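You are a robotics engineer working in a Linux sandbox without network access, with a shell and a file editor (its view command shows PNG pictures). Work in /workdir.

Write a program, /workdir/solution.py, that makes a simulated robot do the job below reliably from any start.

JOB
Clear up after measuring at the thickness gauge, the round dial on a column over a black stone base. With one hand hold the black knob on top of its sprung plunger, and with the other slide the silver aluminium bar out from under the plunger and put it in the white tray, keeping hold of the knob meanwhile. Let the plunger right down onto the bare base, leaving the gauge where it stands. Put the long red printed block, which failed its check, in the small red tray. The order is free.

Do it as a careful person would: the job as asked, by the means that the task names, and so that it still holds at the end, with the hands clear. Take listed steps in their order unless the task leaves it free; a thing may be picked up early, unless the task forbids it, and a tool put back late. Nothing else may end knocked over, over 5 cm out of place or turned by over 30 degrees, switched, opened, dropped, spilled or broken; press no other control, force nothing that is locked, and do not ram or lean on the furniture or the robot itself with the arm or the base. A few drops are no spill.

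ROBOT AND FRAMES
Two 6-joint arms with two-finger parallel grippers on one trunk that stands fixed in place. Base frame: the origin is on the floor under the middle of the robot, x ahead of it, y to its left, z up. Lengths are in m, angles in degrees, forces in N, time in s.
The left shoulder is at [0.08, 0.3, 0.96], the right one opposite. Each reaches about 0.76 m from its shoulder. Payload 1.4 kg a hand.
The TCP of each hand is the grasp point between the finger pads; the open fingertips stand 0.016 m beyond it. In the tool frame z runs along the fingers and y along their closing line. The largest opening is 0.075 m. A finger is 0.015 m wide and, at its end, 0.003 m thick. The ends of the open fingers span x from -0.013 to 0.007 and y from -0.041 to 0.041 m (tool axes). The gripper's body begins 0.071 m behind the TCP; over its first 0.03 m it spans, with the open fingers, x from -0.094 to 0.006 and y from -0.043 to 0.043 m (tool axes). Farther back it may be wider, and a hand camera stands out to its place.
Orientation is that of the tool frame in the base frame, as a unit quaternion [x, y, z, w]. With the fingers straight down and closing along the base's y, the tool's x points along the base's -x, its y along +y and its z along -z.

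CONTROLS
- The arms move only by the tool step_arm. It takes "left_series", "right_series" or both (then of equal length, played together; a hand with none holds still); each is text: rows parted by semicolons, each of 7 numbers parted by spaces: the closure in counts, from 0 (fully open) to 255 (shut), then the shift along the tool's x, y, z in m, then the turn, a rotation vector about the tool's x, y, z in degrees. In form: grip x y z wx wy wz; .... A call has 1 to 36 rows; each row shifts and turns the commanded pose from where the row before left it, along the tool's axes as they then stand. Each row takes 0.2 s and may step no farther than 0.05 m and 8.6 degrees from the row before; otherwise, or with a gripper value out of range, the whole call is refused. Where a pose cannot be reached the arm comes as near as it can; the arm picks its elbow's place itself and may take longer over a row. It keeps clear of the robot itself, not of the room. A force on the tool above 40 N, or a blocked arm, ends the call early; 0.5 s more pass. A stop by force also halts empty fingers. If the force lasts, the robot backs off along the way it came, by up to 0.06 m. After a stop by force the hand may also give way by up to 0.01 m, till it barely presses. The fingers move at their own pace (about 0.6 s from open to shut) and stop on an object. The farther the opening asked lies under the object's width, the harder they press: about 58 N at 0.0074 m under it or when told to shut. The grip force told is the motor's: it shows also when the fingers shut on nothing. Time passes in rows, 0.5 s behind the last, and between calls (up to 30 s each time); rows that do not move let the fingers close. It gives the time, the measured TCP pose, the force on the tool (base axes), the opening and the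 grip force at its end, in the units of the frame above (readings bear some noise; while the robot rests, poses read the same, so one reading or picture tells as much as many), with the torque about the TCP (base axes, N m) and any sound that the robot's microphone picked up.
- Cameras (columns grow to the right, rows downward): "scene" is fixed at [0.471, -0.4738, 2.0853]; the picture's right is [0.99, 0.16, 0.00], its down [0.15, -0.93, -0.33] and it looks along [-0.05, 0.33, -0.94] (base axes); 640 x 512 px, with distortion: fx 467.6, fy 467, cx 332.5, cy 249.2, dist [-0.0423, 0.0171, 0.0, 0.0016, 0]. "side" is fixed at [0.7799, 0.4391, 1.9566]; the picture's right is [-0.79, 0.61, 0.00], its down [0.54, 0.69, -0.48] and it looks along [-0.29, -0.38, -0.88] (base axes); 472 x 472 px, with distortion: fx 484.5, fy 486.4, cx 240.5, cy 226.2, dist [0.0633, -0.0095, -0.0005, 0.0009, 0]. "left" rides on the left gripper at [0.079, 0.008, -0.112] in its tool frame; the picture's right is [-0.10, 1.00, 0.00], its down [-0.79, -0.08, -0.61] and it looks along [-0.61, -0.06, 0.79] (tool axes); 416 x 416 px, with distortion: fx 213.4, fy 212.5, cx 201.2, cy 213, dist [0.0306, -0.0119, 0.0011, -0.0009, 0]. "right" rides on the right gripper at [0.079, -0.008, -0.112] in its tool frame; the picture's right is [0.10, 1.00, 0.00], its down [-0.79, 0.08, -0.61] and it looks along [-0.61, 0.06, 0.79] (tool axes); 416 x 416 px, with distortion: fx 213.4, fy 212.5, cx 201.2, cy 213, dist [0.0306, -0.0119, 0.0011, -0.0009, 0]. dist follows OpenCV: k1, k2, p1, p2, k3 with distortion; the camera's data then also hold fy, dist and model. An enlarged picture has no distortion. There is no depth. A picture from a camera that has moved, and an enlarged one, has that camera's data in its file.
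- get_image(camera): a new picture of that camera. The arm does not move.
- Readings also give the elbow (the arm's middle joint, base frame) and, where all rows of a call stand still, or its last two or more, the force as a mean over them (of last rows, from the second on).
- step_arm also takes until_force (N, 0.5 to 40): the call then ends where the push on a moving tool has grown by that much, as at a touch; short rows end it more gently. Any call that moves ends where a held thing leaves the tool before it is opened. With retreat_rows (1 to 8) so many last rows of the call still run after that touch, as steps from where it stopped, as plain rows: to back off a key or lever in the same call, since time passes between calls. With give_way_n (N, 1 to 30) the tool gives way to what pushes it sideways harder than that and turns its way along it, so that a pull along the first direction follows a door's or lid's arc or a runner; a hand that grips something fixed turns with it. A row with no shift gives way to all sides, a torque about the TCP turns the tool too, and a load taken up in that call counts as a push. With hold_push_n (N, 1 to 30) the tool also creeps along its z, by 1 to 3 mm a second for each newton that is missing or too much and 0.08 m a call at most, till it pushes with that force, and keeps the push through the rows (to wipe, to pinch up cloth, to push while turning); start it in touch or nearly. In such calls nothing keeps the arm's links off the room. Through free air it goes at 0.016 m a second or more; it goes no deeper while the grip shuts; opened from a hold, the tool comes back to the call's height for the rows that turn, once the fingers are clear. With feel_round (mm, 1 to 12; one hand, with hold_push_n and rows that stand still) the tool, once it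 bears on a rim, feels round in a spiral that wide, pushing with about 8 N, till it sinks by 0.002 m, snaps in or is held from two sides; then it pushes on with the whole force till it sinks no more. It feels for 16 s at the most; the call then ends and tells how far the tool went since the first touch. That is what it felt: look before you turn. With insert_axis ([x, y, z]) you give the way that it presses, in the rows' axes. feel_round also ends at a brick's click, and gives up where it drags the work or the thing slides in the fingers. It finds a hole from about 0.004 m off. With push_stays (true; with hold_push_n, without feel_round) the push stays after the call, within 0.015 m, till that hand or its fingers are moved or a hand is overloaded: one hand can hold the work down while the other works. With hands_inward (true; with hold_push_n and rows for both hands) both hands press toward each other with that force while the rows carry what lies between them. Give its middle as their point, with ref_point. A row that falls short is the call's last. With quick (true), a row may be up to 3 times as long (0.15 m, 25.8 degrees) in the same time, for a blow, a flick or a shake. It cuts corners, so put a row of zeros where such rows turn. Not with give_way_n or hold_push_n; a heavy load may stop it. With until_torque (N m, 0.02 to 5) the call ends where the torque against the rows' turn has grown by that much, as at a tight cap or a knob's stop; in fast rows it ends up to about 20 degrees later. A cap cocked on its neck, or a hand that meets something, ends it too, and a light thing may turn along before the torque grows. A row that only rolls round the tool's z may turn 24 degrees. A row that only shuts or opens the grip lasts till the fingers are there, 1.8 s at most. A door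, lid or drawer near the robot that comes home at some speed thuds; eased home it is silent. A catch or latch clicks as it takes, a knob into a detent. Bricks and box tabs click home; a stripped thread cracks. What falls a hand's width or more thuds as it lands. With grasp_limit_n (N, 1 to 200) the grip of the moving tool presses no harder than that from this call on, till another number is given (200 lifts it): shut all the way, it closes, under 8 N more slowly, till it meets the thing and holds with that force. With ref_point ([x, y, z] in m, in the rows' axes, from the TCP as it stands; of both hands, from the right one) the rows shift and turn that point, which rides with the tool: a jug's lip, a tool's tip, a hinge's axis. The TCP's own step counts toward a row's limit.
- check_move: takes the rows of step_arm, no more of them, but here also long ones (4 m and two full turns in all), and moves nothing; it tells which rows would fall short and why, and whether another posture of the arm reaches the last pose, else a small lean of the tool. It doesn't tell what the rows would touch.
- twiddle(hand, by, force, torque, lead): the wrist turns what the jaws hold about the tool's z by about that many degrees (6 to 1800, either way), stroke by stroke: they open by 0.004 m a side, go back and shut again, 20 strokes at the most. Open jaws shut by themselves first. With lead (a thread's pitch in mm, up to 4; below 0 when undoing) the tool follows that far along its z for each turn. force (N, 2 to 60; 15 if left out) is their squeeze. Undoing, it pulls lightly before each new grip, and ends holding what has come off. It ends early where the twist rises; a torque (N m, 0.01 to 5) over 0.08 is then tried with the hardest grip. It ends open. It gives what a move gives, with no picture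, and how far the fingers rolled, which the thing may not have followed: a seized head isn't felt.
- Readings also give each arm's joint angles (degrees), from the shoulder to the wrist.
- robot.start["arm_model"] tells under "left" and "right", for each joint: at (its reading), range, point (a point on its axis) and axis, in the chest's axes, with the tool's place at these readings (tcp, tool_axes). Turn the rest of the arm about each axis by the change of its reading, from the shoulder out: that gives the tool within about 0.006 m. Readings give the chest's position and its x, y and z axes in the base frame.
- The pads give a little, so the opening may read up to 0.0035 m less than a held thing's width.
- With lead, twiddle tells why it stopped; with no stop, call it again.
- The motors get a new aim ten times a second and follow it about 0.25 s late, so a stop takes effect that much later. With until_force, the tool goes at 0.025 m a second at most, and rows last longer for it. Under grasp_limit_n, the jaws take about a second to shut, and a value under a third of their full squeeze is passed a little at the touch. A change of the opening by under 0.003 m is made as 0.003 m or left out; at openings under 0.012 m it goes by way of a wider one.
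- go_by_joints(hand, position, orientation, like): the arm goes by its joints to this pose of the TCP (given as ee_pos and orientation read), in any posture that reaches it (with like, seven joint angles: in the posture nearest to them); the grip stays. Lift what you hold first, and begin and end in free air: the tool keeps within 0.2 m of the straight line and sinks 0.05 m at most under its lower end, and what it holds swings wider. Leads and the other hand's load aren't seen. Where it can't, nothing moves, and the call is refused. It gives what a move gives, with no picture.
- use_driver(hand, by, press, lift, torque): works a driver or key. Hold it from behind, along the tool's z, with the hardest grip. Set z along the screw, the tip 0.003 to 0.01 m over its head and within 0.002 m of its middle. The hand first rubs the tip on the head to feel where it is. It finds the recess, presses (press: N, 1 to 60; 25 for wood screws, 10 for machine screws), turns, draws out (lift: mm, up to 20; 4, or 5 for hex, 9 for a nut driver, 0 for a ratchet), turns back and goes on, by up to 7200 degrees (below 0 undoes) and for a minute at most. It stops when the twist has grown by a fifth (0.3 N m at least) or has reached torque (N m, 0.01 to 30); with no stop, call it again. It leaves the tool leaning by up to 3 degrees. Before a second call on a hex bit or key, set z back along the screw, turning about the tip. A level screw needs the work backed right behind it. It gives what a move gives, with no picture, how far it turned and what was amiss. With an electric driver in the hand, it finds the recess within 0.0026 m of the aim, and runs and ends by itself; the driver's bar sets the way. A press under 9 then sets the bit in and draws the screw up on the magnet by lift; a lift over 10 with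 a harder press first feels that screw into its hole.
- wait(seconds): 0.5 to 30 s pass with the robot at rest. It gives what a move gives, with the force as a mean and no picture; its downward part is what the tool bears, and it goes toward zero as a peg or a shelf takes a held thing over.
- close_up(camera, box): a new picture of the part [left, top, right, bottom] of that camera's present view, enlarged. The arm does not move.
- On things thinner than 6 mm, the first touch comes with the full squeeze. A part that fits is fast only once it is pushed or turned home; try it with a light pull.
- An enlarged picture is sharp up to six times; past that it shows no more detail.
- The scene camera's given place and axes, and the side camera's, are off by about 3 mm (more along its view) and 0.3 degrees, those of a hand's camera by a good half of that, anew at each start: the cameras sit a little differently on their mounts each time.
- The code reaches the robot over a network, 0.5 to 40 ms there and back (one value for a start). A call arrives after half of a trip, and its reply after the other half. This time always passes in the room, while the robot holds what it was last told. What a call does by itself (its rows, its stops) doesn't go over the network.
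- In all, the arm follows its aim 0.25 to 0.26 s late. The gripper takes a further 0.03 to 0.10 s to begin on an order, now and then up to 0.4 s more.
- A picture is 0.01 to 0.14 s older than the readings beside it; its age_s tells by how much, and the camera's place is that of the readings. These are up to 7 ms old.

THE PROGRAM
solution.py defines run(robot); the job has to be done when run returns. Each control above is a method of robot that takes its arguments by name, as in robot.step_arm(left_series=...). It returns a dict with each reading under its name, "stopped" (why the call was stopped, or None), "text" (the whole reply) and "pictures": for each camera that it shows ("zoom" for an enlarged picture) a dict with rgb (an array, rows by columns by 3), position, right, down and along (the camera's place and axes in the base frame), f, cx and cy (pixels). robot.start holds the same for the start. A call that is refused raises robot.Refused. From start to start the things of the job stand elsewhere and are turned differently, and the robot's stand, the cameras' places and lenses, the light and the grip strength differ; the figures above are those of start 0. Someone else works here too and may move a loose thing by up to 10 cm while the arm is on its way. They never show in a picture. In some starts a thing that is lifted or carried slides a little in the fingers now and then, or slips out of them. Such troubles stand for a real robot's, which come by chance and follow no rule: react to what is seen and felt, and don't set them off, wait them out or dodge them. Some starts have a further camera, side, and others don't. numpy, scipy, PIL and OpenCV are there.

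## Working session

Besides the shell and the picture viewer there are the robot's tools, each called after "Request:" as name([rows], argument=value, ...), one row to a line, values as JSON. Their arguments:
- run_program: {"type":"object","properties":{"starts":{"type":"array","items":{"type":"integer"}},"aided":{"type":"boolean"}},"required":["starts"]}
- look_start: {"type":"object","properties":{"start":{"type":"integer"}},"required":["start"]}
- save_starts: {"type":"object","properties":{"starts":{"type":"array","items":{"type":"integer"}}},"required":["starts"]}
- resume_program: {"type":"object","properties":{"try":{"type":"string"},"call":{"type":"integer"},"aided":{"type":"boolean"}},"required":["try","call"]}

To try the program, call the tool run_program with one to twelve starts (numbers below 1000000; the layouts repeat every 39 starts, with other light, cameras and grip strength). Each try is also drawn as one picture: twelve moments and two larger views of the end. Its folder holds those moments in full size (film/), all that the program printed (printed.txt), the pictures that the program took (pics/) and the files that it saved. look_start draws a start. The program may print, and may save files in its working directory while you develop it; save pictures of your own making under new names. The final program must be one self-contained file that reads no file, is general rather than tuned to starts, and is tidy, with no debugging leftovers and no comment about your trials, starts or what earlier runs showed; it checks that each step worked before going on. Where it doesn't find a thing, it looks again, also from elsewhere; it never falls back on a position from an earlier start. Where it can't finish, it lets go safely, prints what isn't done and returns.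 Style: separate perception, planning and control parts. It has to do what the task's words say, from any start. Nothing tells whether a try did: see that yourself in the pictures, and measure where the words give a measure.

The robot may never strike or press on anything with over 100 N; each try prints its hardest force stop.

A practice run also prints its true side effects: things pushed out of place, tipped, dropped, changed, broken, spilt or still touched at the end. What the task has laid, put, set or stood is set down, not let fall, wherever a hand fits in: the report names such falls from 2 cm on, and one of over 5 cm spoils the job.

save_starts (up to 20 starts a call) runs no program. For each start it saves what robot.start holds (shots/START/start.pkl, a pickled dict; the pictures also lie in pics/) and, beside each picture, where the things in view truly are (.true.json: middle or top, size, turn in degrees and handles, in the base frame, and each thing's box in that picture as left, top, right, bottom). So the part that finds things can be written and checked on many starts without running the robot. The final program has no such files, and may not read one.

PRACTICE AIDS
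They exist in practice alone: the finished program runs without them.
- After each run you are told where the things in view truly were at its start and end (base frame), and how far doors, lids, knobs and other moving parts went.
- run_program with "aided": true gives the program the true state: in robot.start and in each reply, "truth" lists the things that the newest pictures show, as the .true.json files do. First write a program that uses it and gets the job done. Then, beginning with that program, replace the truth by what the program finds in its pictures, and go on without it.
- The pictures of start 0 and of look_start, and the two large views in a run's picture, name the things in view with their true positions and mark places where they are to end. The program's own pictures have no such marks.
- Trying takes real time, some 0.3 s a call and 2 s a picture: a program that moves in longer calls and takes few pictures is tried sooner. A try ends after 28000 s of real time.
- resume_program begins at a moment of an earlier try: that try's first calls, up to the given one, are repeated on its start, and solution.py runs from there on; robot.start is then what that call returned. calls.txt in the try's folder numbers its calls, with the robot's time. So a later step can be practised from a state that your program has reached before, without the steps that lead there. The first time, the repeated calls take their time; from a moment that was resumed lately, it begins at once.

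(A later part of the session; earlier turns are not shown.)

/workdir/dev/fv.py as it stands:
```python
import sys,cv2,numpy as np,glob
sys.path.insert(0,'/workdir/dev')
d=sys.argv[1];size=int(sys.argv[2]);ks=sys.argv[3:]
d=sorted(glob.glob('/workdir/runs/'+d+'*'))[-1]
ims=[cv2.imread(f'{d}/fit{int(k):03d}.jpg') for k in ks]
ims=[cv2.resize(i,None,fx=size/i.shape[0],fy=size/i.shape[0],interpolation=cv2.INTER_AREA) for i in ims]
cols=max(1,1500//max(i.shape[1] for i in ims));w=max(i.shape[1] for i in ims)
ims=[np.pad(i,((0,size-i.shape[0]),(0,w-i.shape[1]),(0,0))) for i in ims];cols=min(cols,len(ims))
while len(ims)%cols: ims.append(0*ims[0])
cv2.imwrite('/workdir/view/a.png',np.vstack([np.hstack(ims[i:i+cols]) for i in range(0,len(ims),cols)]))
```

```bash
cd /workdir/dev; sed -n 1,300p src/60_job.py
```

```text
# ======================================================================================
# Control: the skills
# ======================================================================================

FIRM_GRIP, LIGHT_GRIP = 40, 20     # N


class Worker:
    """What one hand can do with the help of the eyes."""

    def __init__(self, hand, eyes):
        self.hand, self.eyes = hand, eyes
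        self.width = None          # of what it holds
        self.knob = None           # while it holds the knob: its pose with the plunger right down

    # ---- getting about

    def space(self, *ignored):
        return Space(self.eyes.others(*ignored), self.eyes.bench, self.eyes.rig.other(self.hand).spheres())

    def travel(self, q):
        """Goes to a posture clear of everything; with a load, as low as it can."""
        hand = self.hand
        if joint_room(q) < 0:
            raise Setback(f"the {hand.side} arm does not reach that far")
        way = (hand.arm, hand.joints, q, hand.shape(), self.space())
        if hand.load:
            hand.move(low_path(*way) or find_path(*way, 0.012) or any_path(*way), CARRY)
            self.check_load()
        else:
            hand.move(any_path(*way), TRAVEL)

    def withdraw(self):
        hand, space = self.hand, self.space()
        if space.clearance(hand.arm, hand.joints, hand.shape()) < (0.008 if hand.load else 0.02):
            hand.move(way_out(hand.arm, hand.joints, hand.shape(), space), SLOW)

    def depart(self, shift):
        """Glides away from a place by a shift or, if the arm cannot, by some other way out."""
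        hand = self.hand
        path = straight_path(hand.arm, hand.joints, shifted(hand.pose, shift))
        hand.move(path or way_out(hand.arm, hand.joints, hand.shape(), self.space()), SLOW)

    def park(self, swing=0):
        self.withdraw()
        self.travel(at_rest(swing))

    # ---- looking

    def locate(self, kind):
        """Finds a thing from above; if need be a little later, with the arm out of the way, or
        with the hand's own camera."""
        if self.eyes.find(kind):
            return
        self.eyes.rig.wait(1.5)
        if self.eyes.find(kind):
            return
        if self.hand.load:
            self.stop_over(None)
        for swing in (0, -40, 25):
            self.park(swing)
            if self.eyes.find(kind) or self.eyes.search(kind, self.hand.side):
                return
        raise Setback(f"the {kind.name} is not to be seen")

    def look(self, *kinds, spread=0.002):
        """Gives those of the things that the hand's camera finds; the first has to be among them."""
        seen = self.eyes.look(self.hand, *kinds, spread=spread)
        if not seen:
            self.eyes.rig.wait(2)
            seen = self.eyes.look(self.hand, *kinds, spread=spread + 0.003)
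        if not seen:
            self.eyes.doubt(kinds[0])
            raise Setback(f"the {kinds[0].name} is not where it was")
        return seen

    def view(self, point, heading, pitch, *kinds, spread=0.003):
        """Looks at things from a distance."""
        self.travel(viewpoint(self.hand.arm, point, heading, pitch, self.space()))
        return self.look(*kinds, spread=spread)

    def align(self, wanted, tolerances, *kinds):
        """Looks and corrects until the hand is seen to be at the pose that wanted() gives."""
        hand = self.hand
        for _ in range(6):
            goal = wanted()
            weights = strictness(goal, *tolerances)
            if max(np.divide(apart(hand.pose, goal), (CREEP, 3))) > 1:
                hand.creep(goal, weights, 0)
            hand.settle(goal, 1.3 * weights)
            self.look(*kinds, spread=0.001)
            if hand.miss(wanted(), weights) <= 1:
                return
        if hand.miss(wanted(), weights) > 2:
            raise Setback(f"the {hand.side} hand does not line up with the {kinds[0].name}")

    def descend(self, corners, tolerances, near_enough):
        """Creeps down through some poses. Where the hand stays above its way, it ends over the
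        last pose if it is near enough to that, and else goes back up."""
        hand, corners, sag = self.hand, [self.hand.pose, *corners], self.hand.sag
        stops = [between(a, b, share) for a, b in zip(corners, corners[1:])
                 for share in np.linspace(0, 1, max(round(apart(a, b)[0] / CREEP), 1) + 1)[1:]]
        end = stops[-1]
        for stop in stops:
            hand.creep(stop, strictness(stop, *tolerances, 0.003), 1)
            if hand.pose[2, 3] > stop[2, 3] + 0.005:
                hand.relax(sag)
                if hand.pose[2, 3] > end[2, 3] + near_enough:
                    hand.glide(corners[0])
                    raise Setback(f"something is in the way of the {hand.side} hand")
                end = shifted(end, (hand.pose[2, 3] - end[2, 3]) * Z)
                break
        hand.settle(end, strictness(end, *tolerances, 0.003), 1)

    # ---- picking and placing

    def take(self, kind, grasp, force=FIRM_GRIP):
        hand = self.hand
        hand.shut(force)
        if not hand.grips(grasp.width):
            raise Setback(f"the {kind.name} is not squarely between the fingers")
        hand.load, self.width = gripped(self.eyes[kind], hand.pose, grasp), grasp.width
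        self.eyes.forget(kind)

    def check_load(self):
        if not self.hand.grips(self.width):
            raise Setback(f"the {self.hand.load.name} has slipped out of the fingers")

    def fallen(self):
        """The load as it comes to lie if it leaves the fingers now."""
        held, levels = self.hand.held, ((GAUGE, STONE), (WHITE_TRAY, TRAY_FLOOR), (RED_TRAY, TRAY_FLOOR))
        under = [level for kind, level in levels if self.eyes.knows(kind) and is_over(held, self.eyes[kind])]
        return held.resting(BENCH + max(under, default=0))

    def let_go(self, room):
        self.check_load()
        self.eyes.keep(self.fallen())
        self.hand.open(self.width + room)

    def reach_down(self, grasp, *scene):
        """Brings the open fingers down round the last of these things, which lies in the first."""
        hand, eyes, kind = self.hand, self.eyes, scene[-1]
        above = GRIP_DEPTH + HOVER + max(BENCH + scene[0].size[2] - eyes[kind].corners()[:, 2].max(), 0)
        across = np.clip((grasp.opening - grasp.width) / 6, 0.0008, 0.002)

        def over(height):
            return shifted(eyes[kind].pose @ grasp.tool, height * Z)

        hand.open(grasp.opening)
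        self.travel(hand.arm.joints(over(above + HOVER / 2)))
        self.look(*scene)
        self.align(lambda: over(above), (0.003, across, 0.003), *scene)
        self.descend([over(0)], (0.003, 1.5 * across), 0.006)

    def pick(self, kind, tray):
        """Takes a lying thing, in a way that serves for the tray."""
        hand, eyes = self.hand, self.eyes

        def choose(near=None):
            grasp = choose_grasp(hand.arm, eyes[kind], eyes[tray], self.space(kind), near)
            if grasp is None:
                raise OutOfReach(f"the {kind.name} or the {tray.name} is out of reach")
            return grasp

        first, scene = choose(), [tray] * is_over(eyes[kind], eyes[tray]) + [kind]
        hand.open()
        self.view(eyes[kind].middle, *heading_and_pitch(eyes[kind].pose @ first.tool), *scene)
        if not eyes.find(tray):
            raise Setback(f"the {tray.name} is not where it was")
        grasp = choose(near=eyes[kind].pose @ first.tool)
        self.reach_down(grasp, *scene)
        self.take(kind, grasp)
        self.depart((scene[0].size[2] + 0.008) * Z)

    def lay(self, tray):
        """Lays the load in a tray; False if it is not held in a way that serves for that."""
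        hand, eyes = self.hand, self.eyes

        def plan(near=None):
            berth, cost = placement(hand.arm, hand.load, self.width, eyes[tray], self.space(), near)
            return berth if cost < (AWKWARD if near is None else 2 * AWKWARD) else None

        def tool(load_pose, height=0.0):
            return shifted(eyes[tray].pose @ load_pose @ inverse(hand.load.pose), height * Z)

        berth = plan()
        if berth:
            self.travel(hand.arm.joints(tool(berth.entry, 1.6 * HOVER)))
            self.look(tray, spread=0.003)
            berth = plan(near=tool(berth.release))
        if berth is None:
            return False
        self.align(lambda: tool(berth.entry, HOVER), (*berth.tolerance, 0.003), tray)
        self.check_load()
        self.descend([tool(berth.entry), tool(berth.release)], 1.3 * np.array(berth.tolerance), 0.01)
        self.let_go(LET_GO)
        if hand.opening < self.width + LET_GO - 0.0007:        # the fingers bear on the walls
            hand.open(self.width + 0.001)
        self.rise_from(tray)
        return True

    def rise_from(self, tray):
        hand = self.hand
        hand.creep(shifted(hand.pose, 0.012 * Z), strictness(hand.pose, 0.003, 0.002, 0.005), 0)
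        self.depart((BENCH + tray.size[2] + 0.025 - hand.pose[2, 3]) * Z)

    def stop_over(self, tray):
        """Sets the load down on the bench; given a tray, so that it can be taken anew for that."""
        hand = self.hand
        T, _ = stopover(hand.arm, hand.load, tray and self.eyes[tray], self.space(), hand.held.middle)
        if T is None:
            raise OutOfReach(f"there is no good place for the {hand.load.name}")
        self.travel(hand.arm.joints(shifted(T, 0.025 * Z)))
        hand.creep(shifted(T, -0.003 * Z), strictness(T, 0.004, 0.004, 0.003), 1)
        self.let_go(0.02)
        self.withdraw()

    def sees_inside(self, kind, tray, least):
        """Whether the hand's camera finds a thing lying flat in a tray."""
        eyes = self.eyes
        eyes.keep(next(resting_places(eyes[kind], eyes[tray])))
        self.look(tray, spread=0.003)
        return eyes.look_inside(self.hand, kind, tray, least) and lies_in(eyes[kind], eyes[tray])

    def put(self, kind, tray):
        """One go at getting a thing into a tray, from wherever it is now."""
        hand, eyes = self.hand, self.eyes
        for _ in range(4):
            self.locate(tray)
            if not hand.load:
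                if eyes.knows(kind) and is_over(eyes[kind], eyes[tray]):
                    self.view(eyes[tray].middle, hand.arm.heading_to(eyes[tray].middle), 75, tray)
                    if self.sees_inside(kind, tray, SURE):
                        return
                if not (eyes.trusts(kind) and is_over(eyes[kind], eyes[tray])):
                    self.locate(kind)
                self.pick(kind, tray)
            if not self.lay(tray):
                self.stop_over(tray)
            elif self.sees_inside(kind, tray, CERTAIN):
                return
        raise Setback(f"the {kind.name} does not lie in the {tray.name}")

    def slide_tray(self, tray, offset):
        """Pinches a wall of a tray and slides it to a pose, given in the frame of its home."""
        hand, eyes = self.hand, self.eyes

        def goal():
            return eyes.homes.get(tray.name, eyes[tray].pose) @ offset

        def choose():
            grasp, _ = wall_grasp(hand.arm, eyes[tray], goal(), self.space(tray))
            if grasp is None:
                raise Setback(f"the {tray.name} is out of reach")
            return grasp

        heading, pitch = heading_and_pitch(eyes[tray].pose @ choose().tool)
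        hand.open()
        self.withdraw()
        self.view(eyes[tray].middle, heading, pitch, tray)
        grasp = choose()
        self.reach_down(grasp, tray)
        stood = eyes[tray]
        contents = [thing for thing in eyes.others(tray) if is_over(thing, stood)]
        eyes.homes.setdefault(tray.name, stood.pose)
        place = eyes.homes[tray.name] @ offset
        self.take(tray, grasp, LIGHT_GRIP)
        try:
            T = shifted(place @ inverse(hand.held.pose) @ hand.pose, 0.001 * Z)
            hand.creep(T, strictness(T, 0.003, 0.003, 0.002), 3)
        finally:
            eyes.keep(self.fallen())
            eyes.keep(*(thing.at(eyes[tray].pose @ inverse(stood.pose) @ thing.pose) for thing in contents))
            hand.open(WALL_GAP - 0.008)
        self.rise_from(tray)
        self.look(tray, spread=0.004)
        if max(np.divide(apart(eyes[tray].pose, place), (0.015, 10))) > 1:
            raise Setback(f"the {tray.name} has not come along")

    # ---- the knob

    def hold_knob(self):
        hand, eyes = self.hand, self.eyes

        def knob(back=0.0):
            T = eyes[PLUNGER].pose @ grip
            return shifted(T, -back * T[:3, 2])

        grip, _ = knob_grasp(hand.arm, eyes[PLUNGER], self.space(PLUNGER))
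        if grip is None:
            raise Setback("the knob is out of reach")
        hand.open()
        self.withdraw()
        self.view(eyes[GAUGE].middle + 0.02 * Z, heading_and_pitch(knob())[0], 42, *eyes.gauge_parts())
        self.travel(hand.arm.joints(knob(0.045)))
        self.look(GAUGE, PLUNGER)
        hand.glide(knob())
        self.look(GAUGE, PLUNGER)
        self.align(knob, (0.003, 0.001, 0.002), GAUGE, PLUNGER)
        hand.shut(LIGHT_GRIP)
```

```bash
cd /workdir/dev; sed -n 301,580p src/60_job.py
```

```text
        if not hand.grips(KNOB_WIDTH):
            raise Setback("the knob is not between the fingers")
        self.knob = shifted(hand.pose, (BENCH + STONE - eyes[PLUNGER].pose[2, 3]) * Z)

    def move_plunger(self, height):
        """Moves the plunger's foot toward a height over the base; gives the height that it got to."""
        hand, goal = self.hand, shifted(self.knob, height * Z)
        self.check_knob()
        hand.creep(goal, strictness(goal, 0.002, 0.0015, 0.002), 3)
        self.check_knob()
        reached = hand.pose[2, 3] - self.knob[2, 3]
        self.eyes.keep(plunger_on(self.eyes[GAUGE].pose, reached))
        return reached

    def check_knob(self):
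        if not self.hand.grips(KNOB_WIDTH):
            raise Setback("the knob has slipped out of the fingers")

    def plunger_rest(self):
        """The height over the base of what lies under the plunger."""
        under = apply(self.eyes[GAUGE].pose, [(PLUNGER_X, 0, STONE + 0.01)])
        return BAR.size[2] if self.eyes.knows(BAR) and self.eyes[BAR].distance(under)[0] < 0.003 else 0.0

    def lower_plunger(self):
        """Lowers the plunger until it bears on what is under it, lets go, and gives the height
        that it is then seen at."""
        hand, rest = self.hand, self.plunger_rest()
        for beyond in (0.005, 0.01):
            if self.move_plunger(rest - beyond) > rest - beyond + 0.0025:
                break
        self.leave_knob()
        self.look(GAUGE, PLUNGER, spread=0.003)
        return self.eyes[PLUNGER].pose[2, 3] - BENCH - STONE

    def leave_knob(self):
        self.hand.open()
        self.knob = None
        self.eyes.keep(plunger_on(self.eyes[GAUGE].pose, self.plunger_rest()))
        self.depart(-0.05 * self.hand.pose[:3, 2])

    # ---- the bar on the gauge

    def choose_end(self):
        grasp, _ = end_grasp(self.hand.arm, self.eyes[BAR], self.eyes[GAUGE], self.space(BAR))
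        if grasp is None:
            raise Setback("the bar is out of reach")
        return grasp

    def reach_for_bar(self):
        """Brings the open fingers round the end of the bar; gives the grasp."""
        hand, eyes = self.hand, self.eyes
        T = eyes[BAR].pose @ self.choose_end().tool
        hand.open()
        if BAR not in self.view(T[:3, 3], *heading_and_pitch(T), GAUGE, BAR, PLUNGER) and not eyes.trusts(BAR):
            eyes.forget(BAR)
            raise Setback("the bar is not on the gauge")
        grasp = self.choose_end()
        hand.open(grasp.opening)
        self.travel(hand.arm.joints(shifted(backed(eyes[BAR].pose @ grasp.tool, 0.035), 0.008 * Z)))
        return self.close_in()

    def close_in(self):
        hand, eyes = self.hand, self.eyes
        self.look(GAUGE, BAR, PLUNGER)
        grasp = self.choose_end()
        if grasp.opening > hand.opening + 0.003:
            hand.open(grasp.opening)
        self.align(lambda: eyes[BAR].pose @ grasp.tool, (0.002, 0.0015, 0.002), GAUGE, BAR, PLUNGER)
        return grasp

    def slide_bar_out(self, grasp):
        """Draws the bar as far as the base bears it, takes it anew nearer to its middle and draws
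        it clear of the plunger."""
        hand, eyes = self.hand, self.eyes
        self.take(BAR, grasp)
        shift = last_rest(hand.held, eyes[GAUGE], np.cross(Z, hand.pose[:3, 1]))
        if shift is not None:
            hand.creep(shifted(hand.pose, shift + 0.002 * Z), strictness(hand.pose, 0.003, 0.002, 0.002), 2)
            self.let_go(0.02)
            self.take(BAR, self.close_in())
        start, back = hand.pose, np.cross(Z, hand.pose[:3, 1])
        way = max(((eyes[PLUNGER].middle - hand.held.corners()) @ back).max(), 0) + 0.016
        hand.creep(shifted(start, way * back + 0.004 * Z), strictness(start, 0.003, 0.002, 0.002), 0)
        self.depart(0.024 * back + 0.012 * Z)

    # ---- after a setback

    def recover(self):
        """Opens fingers that have lost what they held, and gets clear of things."""
        hand = self.hand
        if self.knob is not None:
            if not hand.grips(KNOB_WIDTH):
                self.leave_knob()
            return
        if hand.closure == 255 and not (hand.load and hand.grips(self.width)):
            if hand.load:
                self.eyes.keep(self.fallen())
                self.eyes.doubt(hand.load)
            hand.open(hand.opening + 0.025)
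        self.withdraw()

    def stand_down(self):
        """Gently gives up whatever the hand still holds."""
        if self.knob is not None:
            self.lower_plunger()
        elif self.hand.load:
            self.stop_over(None)


# ======================================================================================
# The job
# ======================================================================================

class Job:
    def __init__(self, robot):
        self.rig = Rig(robot)
        self.eyes = Eyes(self.rig)
        self.workers = [Worker(hand, self.eyes) for hand in self.rig.hands.values()]

    def persist(self, step, *arguments, tries=5):
        """Carries out a step, anew after each setback. Gives the last setback if all tries fail."""
        for _ in range(tries):
            try:
                step(*arguments)
                return None
            except Setback as setback:
                reason = setback
            for worker in self.workers:
                with contextlib.suppress(Setback):
                    worker.recover()
        return reason

    def nearest(self, *kinds):
        """The worker that has the shortest reach to all of these things."""
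        places = [self.eyes[kind].middle for kind in kinds if self.eyes.knows(kind)]
        return min(self.workers, key=lambda worker: max(
            (np.linalg.norm(place - worker.hand.arm.root) for place in places), default=0))

    def survey(self):
        """Draws the arms back and finds the gauge, and with it the bench; notes the other things."""
        for hand in self.rig.hands.values():
            hand.move([hand.joints, at_rest(hand.joints[0])], TRAVEL)
        self.workers[-1].locate(GAUGE)
        self.eyes.bench = self.eyes[GAUGE].pose @ pose(place=-GAUGE.size[0] / 2 * X)
        for kind in (RED_TRAY, BLOCK, WHITE_TRAY):
            self.eyes.find(kind)

    def slider(self, tray, goal):
        """The free worker for which it is easiest to slide a tray to a pose, and the cost."""
        free = [worker for worker in self.workers if worker.knob is None]
        return cheapest([(0, worker) for worker in free],
                        lambda worker: wall_grasp(worker.hand.arm, self.eyes[tray], goal, worker.space(tray))[1])

    def slide(self, tray, goal):
        worker, _ = self.slider(tray, goal)
        if worker is None:
            raise Setback(f"the {tray.name} is out of reach")
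        worker.slide_tray(tray, inverse(self.eyes.homes.get(tray.name, self.eyes[tray].pose)) @ goal)
        worker.park()

    def fetch(self, tray, user, loads, hindrance=lambda tray: 0):
        """Has a tray slid to where a worker can lay one of the loads in it."""
        home = self.eyes.homes.get(tray.name, self.eyes[tray].pose)
        places = tray_places(user.hand.arm, self.eyes[tray], home, loads, user.space(tray))
        goal, _ = cheapest(places, lambda T: hindrance(tray.at(T)) + self.slider(tray, T)[1] / 4, 1.5)
        if goal is None:
            raise Setback(f"the {tray.name} cannot be brought within reach")
        self.slide(tray, goal)

    def stow(self, worker, kind, tray):
        """One go at getting a thing into its tray, which is slid nearer if it has to be."""
        try:
            worker.put(kind, tray)
        except OutOfReach:
            worker.stand_down()
            loads = sorted(grasps(worker.hand.arm, self.eyes[kind], worker.space(kind)), key=lambda way: way[0])
            if not loads:
                raise Setback(f"the {kind.name} is out of reach") from None
            self.fetch(tray, worker, loads[:24])
            worker.put(kind, tray)

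    def clear_block(self):
        busy = [worker for worker in self.workers if worker.hand.load]
        self.stow(busy[0] if busy else self.nearest(BLOCK, RED_TRAY), BLOCK, RED_TRAY)

    def ready_tray(self, puller):
        """Sees to it that the bar, as it comes off the gauge, can be laid in the white tray."""
        arm, eyes = puller.hand.arm, self.eyes
        tray, rest = eyes[WHITE_TRAY], puller.space(BAR, WHITE_TRAY)

        def drawing(tray):
            return extraction(arm, eyes[BAR], eyes[GAUGE], rest.including(tray))

        cost, grasp, load = drawing(tray)
        farther = tray.at(shifted(tray.pose, 0.012 * turn(Z, arm.heading_to(tray.middle))[:, 0]))
        if grasp and placement(arm, load, grasp.width, farther, rest.including(farther))[1] > HANDY:
            self.fetch(WHITE_TRAY, puller, [(0, grasp, load)], lambda tray: drawing(tray)[0] - cost)

    def put_back(self, tray):
        """Slides a tray back to where it stood, unless it is near enough to that."""
        home = self.eyes.homes.get(tray.name)
        if home is not None and not in_place(self.eyes[tray].pose, home):
            self.slide(tray, home)

    def cast(self):
        """Who holds the knob, and who takes the bar."""
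        def cost(pair):
            holder, puller = pair
            return (knob_grasp(holder.hand.arm, self.eyes[PLUNGER], holder.space(PLUNGER))[1]
                    + end_grasp(puller.hand.arm, self.eyes[BAR], self.eyes[GAUGE], puller.space(BAR))[1])

        least, pair = min(((cost(pair), pair) for pair in itertools.permutations(self.workers)), key=lambda item: item[0])
        if least == np.inf:
            raise Setback("the hands cannot reach both the knob and the bar")
        return pair

    def clear_gauge(self, holder, puller):
        """One go at getting the bar into its tray while the knob is held."""
        eyes = self.eyes
        if holder.knob is None:
            puller.locate(WHITE_TRAY)
            if holder.plunger_rest():
                holder.locate(GAUGE)
                self.ready_tray(puller)
            holder.hold_knob()
        if eyes.knows(BAR) and is_over(eyes[BAR], eyes[GAUGE]):
            grasp = puller.reach_for_bar()
            if holder.move_plunger(BAR.size[2] + KNOB_LIFT) < BAR.size[2] + KNOB_LIFT / 2:
                raise Setback("the plunger does not come up")
            puller.slide_bar_out(grasp)
        self.stow(puller, BAR, WHITE_TRAY)

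    def finish_gauge(self, holder):
        if holder.knob is None:
            holder.hold_knob()
        if holder.lower_plunger() > 0.005:
            raise Setback("the plunger is not down on the base")

    def report(self, what, setback):
        if setback:
            print(f"Not done: {what}, because {setback}.")
        return not setback

    def release_all(self):
        for worker in sorted(self.workers, key=lambda worker: worker.knob is not None):
            self.report(f"freeing the {worker.hand.side} hand", self.persist(worker.stand_down))

    def work(self):
        if not self.report("anything", self.persist(self.survey, tries=2)):
            return
        self.report("putting the block in the red tray", self.persist(self.clear_block, tries=7))
        self.release_all()
        try:
            holder, puller = self.cast()
        except Setback as setback:
            self.report("clearing the gauge", setback)
            return
        if self.report("putting the bar in the white tray", self.persist(self.clear_gauge, holder, puller, tries=7)):
            self.persist(puller.park)
            self.report("lowering the plunger", self.persist(self.finish_gauge, holder, tries=2))

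    def run(self):
        try:
            self.work()
        finally:
            self.release_all()
            for tray in (WHITE_TRAY, RED_TRAY):
                self.report(f"sliding the {tray.name} back", self.persist(self.put_back, tray, tries=3))
            for worker in self.workers:
                self.report(f"drawing back the {worker.hand.side} arm", self.persist(worker.park))


def run(robot):
    Job(robot).run()
```

```bash
cd /workdir; ls runs | tr '\n' ' '; echo; grep -l "left the tool\|slipped" runs/*/log.txt | while read f; do echo "== $f"; grep -B4 "left the tool\|slipped out" $f | grep -v "settle\|SETBACK the .* arm was" | cut -c1-120 | tail -5; done; cat dev/dbg.py; cat dev/q3.py
```

```text
003_start4 004_start1 005_start0 005_start2 005_start36 005_start5 006_start8 007_start8 008_start0 008_start12 008_start3 008_start8 009_start8 010_start0 010_start12 010_start3 010_start8 011_start118 011_start122 011_start126 011_start136 011_start144 011_start149 011_start153 011_start155 012_start155 013_start118 013_start149 013_start155 013_start201 013_start204 013_start206 013_start209 013_start210 013_start211 013_start213 014_start155 014_start199 014_start202 014_start227 015_start238 015_start241 015_start253 015_start254 015_start255 015_start256 015_start257 015_start258 015_start259 015_start266 
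== runs/011_start118/log.txt
 106.1    creep r 1 len 8 off [1.1] F [1.7, 0.6, 2.8]
 106.1 take r block
 107.6    grip r (40,) 69.2 35.3
 109.6 lay r red tray
 111.9   !! stopped in row 8 (right hand): the held thing left the tool; the commanded pose is now the measured one ['st
== runs/013_start155/log.txt
  35.9    creep r 2 len 7 off [1.1 1. ] F [-3.4, 0.3, 2.1]
  35.9 take r block
  38.2    grip r (40,) 39.0 34.9
  40.8   !! stopped in row 7 (right hand): the held thing left the tool; the commanded pose is now the measured one ['st
== runs/015_start256/log.txt
 129.9 take l bar
 132.3    grip l (40,) 19.3 35.3
 138.0    creep l 6 len 35 off [4.  2.  0.9 1.9 2.9 2.1] F [-10.0, -2.1, -3.7]
 138.0 depart l 
 140.2   !! stopped in row 6 (left hand): the held thing left the tool; the commanded pose is now the measured one ['sto
== runs/015_start257/log.txt
  27.6 take r block
  30.0    grip r (40,) 39.3 35.0
  30.0 depart r 
  31.9 lay r red tray
  34.7   !! stopped in row 7 (right hand): the held thing left the tool; the commanded pose is now the measured one ['st
import sys,json,glob,pickle,time,os
import numpy as np,cv2
np.set_printoptions(precision=4,suppress=True,linewidth=170)
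def source(upto='99'):
    return ''.join(open(f).read() for f in sorted(glob.glob('/workdir/dev/src/*.py')) if os.path.basename(f)[:2]<=upto)
exec(compile(source(),'solution_src','exec'),globals())
def loadpic(f):
    f=f.rsplit('.',1)[0] if f.endswith(('.png','.json')) else f
    d=json.load(open(f+'.json'));d['rgb']=cv2.imread(f+'.png')[:,:,::-1].copy();return Picture(d)
def draw(pic,things,blockers=(),scale=2,im=None,col=(0,255,0)):
    if im is None:
        im=pic.rgb[:,:,::-1].copy();im[pic.covered>0]=(im[pic.covered>0]*0.7+np.array([70,30,0])).astype(np.uint8)
        im=cv2.resize(im,None,fx=scale,fy=scale,interpolation=cv2.INTER_CUBIC)
    if things:
        uv=Fit(pic,things,[],blockers).linearised(np.zeros(0),4)[0]
        for u,v in (uv+0.5)*scale-0.5: cv2.circle(im,(int(round(u*16)),int(round(v*16))),int(8*scale),col,-1,cv2.LINE_AA,4)
    return im
def grid(ims,cols,out,size=None):
    if size: ims=[cv2.resize(i,None,fx=size/max(i.shape[:2]),fy=size/max(i.shape[:2]),interpolation=cv2.INTER_AREA) for i in ims]
    h=max(i.shape[0] for i in ims);w=max(i.shape[1] for i in ims)
    ims=[np.pad(i,((0,h-i.shape[0]),(0,w-i.shape[1]),(0,0))) for i in ims]
    while len(ims)%cols: ims.append(np.zeros_like(ims[0]))
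    cv2.imwrite(out,np.vstack([np.hstack(ims[i:i+cols]) for i in range(0,len(ims),cols)]))
def shot_truth(s):
    T={}
    for f in glob.glob(f'/workdir/shots/{s%39}/pics/*.true.json'):
        for t in json.load(open(f))['things']: T[t['name']]=t
    return T
def true_things(T):
    b=T['profile offcut'];k=T['thickness gauge lifting knob'];yaw=b['yaw']+90
    g=np.array(k['centre'])-turn(Z,yaw)@[PLUNGER_X,0,0] if 'thickness gauge' not in T else T['thickness gauge']['centre']
    G=standing(g[0],g[1],yaw)
    o={'gauge':GAUGE.at(G),'plunger':PLUNGER.at(G@pose(place=(PLUNGER_X,0,STONE+k['now']))),'bar':BAR.at(standing(*b['centre'][:2],b['yaw'],b['foot_top_z'][0]))}
    for n,th,dy in(('flake tray',WHITE_TRAY,90),('rough printed block',BLOCK,90),('red parts tray',RED_TRAY,0)):
        o[th.name]=th.at(standing(*T[n]['centre'][:2],T[n]['yaw']+dy))
    return o
KINDS={k.name:k for k in(GAUGE,PLUNGER,BAR,BLOCK,WHITE_TRAY,RED_TRAY,FINGERS)}
def runlog(n):
    d=sorted(glob.glob('/workdir/runs/'+n+'*'))[-1];return pickle.load(open(d+'/log.pkl','rb'))
def fitpic(e):
    p=Picture(dict(rgb=cv2.imdecode(e['rgb'],1),position=e['eye'],right=e['axes'][0],down=e['axes'][1],along=e['axes'][2],f=e['f'],cx=e['centre'][0]+.5,cy=e['centre'][1]+.5));p.covered=cv2.imdecode(e['cov'],0);return p
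th_=lambda l:[KINDS[n].at(T) for n,T in l]
def gam(im,g=0.6): return (255*(im/255.)**g).astype(np.uint8)
TN={'gauge':'thickness gauge','plunger':'thickness gauge lifting knob','bar':'profile offcut','white tray':'flake tray','block':'rough printed block','red tray':'red parts tray'}
def tru(e,name):
    for t in e['truth'] or []:
        if t['name']==TN[name]: return t
def refit(e,sub={}):
    g=lambda l:[sub.get(n,KINDS.get(n)).at(T) for n,T in l]
    return Fit(fitpic(e),g(e['start']),[Freedoms(*f) for f in e['fr']],g(e['bl'])).solved()
from dbg import *
ims=[]
for d in sorted(glob.glob('/workdir/runs/01[1-4]*')):
    try: L=pickle.load(open(d+'/log.pkl','rb'))
    except Exception as e: continue
    for k,e in enumerate(L['fits']):
        names=[n for n,T in e['end']]
        if names in(['red tray','block'],['white tray','bar']) and e['cam'] in('left','right'):
            a,b=tru(e,names[0]),tru(e,names[1])
            if not b or b['foot_top_z'][0]>0.868 or ('227' in d and k>29 and k<80) or ('149' in d and 48<k<83): continue
            p=fitpic(e);tr,th=th_(e['start']);bl=th_(e['bl']);t0=time.time()
            th=next(resting_places(th,tr))
            fr=[Freedoms([0],f[1],f[2]) for f in e['fr'][1:]]
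            F=Fit(p,[tr],fr,bl+[th]).solved();th=th.at(F.things[0].pose@inverse(tr.pose)@th.pose);tr=F.things[0]
            fl=th;G=fit_inside(p,th,tr,bl+[tr]);th=G.things[0]
            print(d[-12:],k,names[1],'tray %.2f thing %.2f/%d ev %.0f'%(F.support[0],G.support[0],G.seen[0],G.evidence),'rel',np.round(1000*apply(inverse(tr.pose),th.middle),1),lies_in(th,tr),'true top',round(b['foot_top_z'][1],3),'col %.2f %.2f'%(colour_share(p,th),colour_share(p,fl)),'' if lies_in(th,tr)==(b['foot_top_z'][1]<0.892) else 'WRONG')
```

```bash
cd /workdir/dev; cp -r src src_v14; export OMP_NUM_THREADS=1 OPENBLAS_NUM_THREADS=1
awk '$1+0>=129 && $1+0<=200' ../runs/015_start256/log.txt | grep -vE "settle|creep|recover" | cut -c1-140 | head -40; python fv.py 015_start256 420 66 67 68 69 70 71
```

```text
 129.9   look#41 l gauge,bar,plunger 3 [0.67 0.72 0.7 ] [278  64  47] corr [-0.2  0.  -0.5] [-0.1  0.1 -0. ] own [ 0.  -0.  -0.1  0.  -0.  -
 129.9 take l bar
 132.3    grip l (40,) 19.3 35.3
 138.0 depart l 
 140.2   !! stopped in row 6 (left hand): the held thing left the tool; the commanded pose is now the measured one ['stopped: stopped in row
 140.2 SETBACK the left arm was stopped: stopped in row 6 (left hand): the held thing left the tool; the commanded pose is now the measured 
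 141.4    open l ['25.0'] 25.0 0.0
 141.4 put l bar,white tray
 141.4 locate l white tray
 141.4   examine#42 side white tray 0.79 [0.672 0.372 0.88 ] 28 [0.79]
 141.4 locate l bar
 141.4   examine#43 scene bar 0.59 [0.489 0.566 0.87 ] -96 [0.59]
 141.4   examine#44 scene bar 0.41 [0.697 0.326 0.87 ] 29 [0.41]
 141.4   examine#45 scene bar 0.55 [0.492 0.596 0.87 ] -96 [0.55]
 141.4   examine#46 scene bar 0.42 [ 0.565 -0.014  0.87 ] -2 [0.42]
 141.4   examine#47 scene bar 0.51 [0.496 0.627 0.87 ] -96 [0.51]
 141.4   examine#48 scene bar 0.31 [ 0.512 -0.307  0.87 ] -90 [0.31]
 141.4   examine#49 scene bar 0.32 [ 0.512 -0.093  0.87 ] -90 [0.32]
 141.4   examine#50 scene bar 0.32 [ 0.26  -0.235  0.87 ] 45 [0.32]
 141.4 pick l bar,white tray
 141.4    plan choose_grasp w20 o46 hp[180.  45.] x0
 149.1    open l [] 75.0 0.0
 149.1 view l bar
 156.4   look#51 l bar 1 [0.53] [553] corr [ 11.3 -12.8  -9.6] [-3.2  0.2 -2.6] own [-0.6  0.8  1.9]
 156.4   examine#52 scene white tray 0.74 [0.677 0.373 0.88 ] 28 [0.74]
 156.4    plan choose_grasp w20 o46 hp[180.  45.] x0
 156.4 reach_down l bar
 159.2    open l ['46.0'] 46.0 0.0
 160.7   look#53 l bar 1 [0.4] [676] corr [-1.7 -2.9  4.3] [-0.  -0.1 -0.1] own [ 0.4  0.7 -0.1]
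 160.7 align l bar
 163.0   look#54 l bar 0 [0.31] [698] corr [0. 0. 0.] [0. 0. 0.] own [0.8 0.2 1.5]
 165.9   look#55 l bar 0 [0.36] [619] corr [0. 0. 0.] [0. 0. 0.] own [0.8 1.5 0.9]
 165.9 SETBACK the bar is not where it was
 168.3 put l bar,white tray
 168.3 locate l white tray
 168.3   examine#56 scene white tray 0.72 [0.677 0.373 0.88 ] 28 [0.72]
 168.3 locate l bar
 168.3   examine#57 scene bar 0.42 [ 0.565 -0.014  0.87 ] -2 [0.42]
 168.3   examine#58 scene bar 0.40 [0.7   0.328 0.87 ] 29 [0.4]
 168.3   examine#59 scene bar 0.29 [ 0.512 -0.304  0.87 ] -90 [0.29]
```

View /workdir/view/a.png

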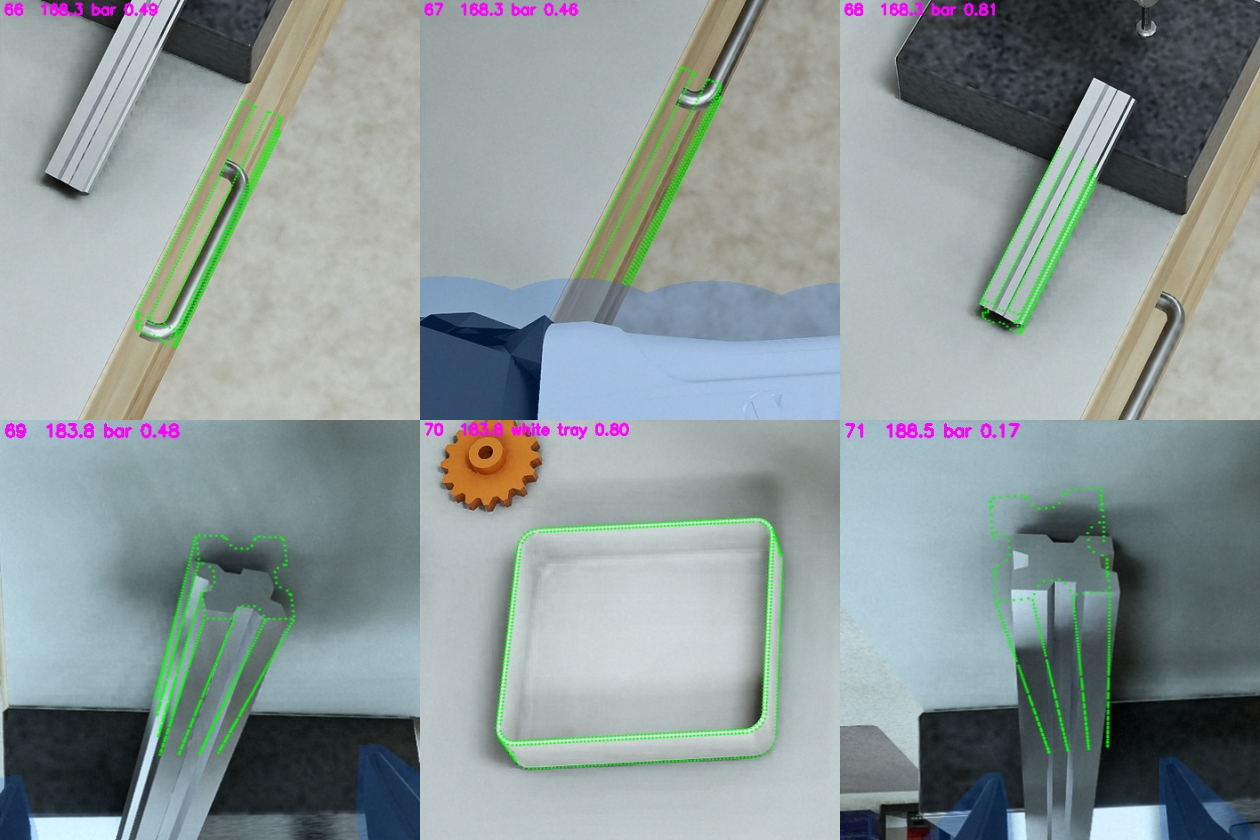

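```bash
cd /workdir/dev; grep -h "open . \['4[45]" ../runs/015_*/log.txt | cut -c1-60; echo; grep -n "open\|grip\|lay\|let_go\|inside" ../runs/015_start257/log.txt | cut -c1-110 | head -40
```

```text
  54.3    open r ['45.0'] 45.3 0.1
 143.8    open r ['45.0'] 45.2 0.1
  76.3    open r ['45.0'] 45.4 0.0
  50.1    open r ['45.0'] 45.2 0.0
  54.0    open r ['45.0'] 45.1 0.1
  61.7    open r ['45.0'] 45.1 0.1
  67.7    open r ['45.0'] 43.7 0.1
  45.5    open r ['45.0'] 45.2 0.1
  56.4    open r ['45.0'] 45.1 0.1
  99.4    open r ['45.0'] 45.3 0.1

13:  15.8    open r [] 74.9 0.1
19:  20.8    open r ['66.0'] 66.0 0.0
30:  30.0    grip r (40,) 39.3 35.0
32:  31.9 lay r red tray
37:  35.8    open r ['25.0'] 25.0 0.0
44:  38.4    open r [] 74.9 0.1
49:  42.6    open r ['66.0'] 65.0 0.0
61:  52.3    grip r (40,) 39.0 38.7
63:  54.2 lay r red tray
78:  65.7 let_go r 
79:  67.7    open r ['45.0'] 43.7 0.1
80:  68.8    open r ['41.0'] 39.8 1.6
84:  71.6 sees_inside r block,red tray
86:  71.6   inside#20 True 0.66/86 [ 0.695 -0.379  0.893]
91:  78.3 sees_inside r block,red tray
156: 114.6    open r [] 74.9 0.1
164: 130.4    grip r (20,) 21.3 16.0
167: 132.2    open l [] 74.9 0.0
172: 138.2    open l ['40.0'] 40.0 0.1
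186: 155.1    grip l (40,) 19.2 37.6
189: 161.2 let_go l 
190: 162.3    open l ['40.0'] 40.3 0.0
201: 178.8    grip l (40,) 19.2 37.4
206: 186.3 lay l white tray
225: 214.4 let_go l 
226: 215.4    open l ['25.0'] 25.2 0.0
230: 219.1 sees_inside l bar,white tray
232: 219.1   inside#59 True 0.87/153 [0.636 0.374 0.874]
239: 234.7    open r [] 74.6 0.1
```

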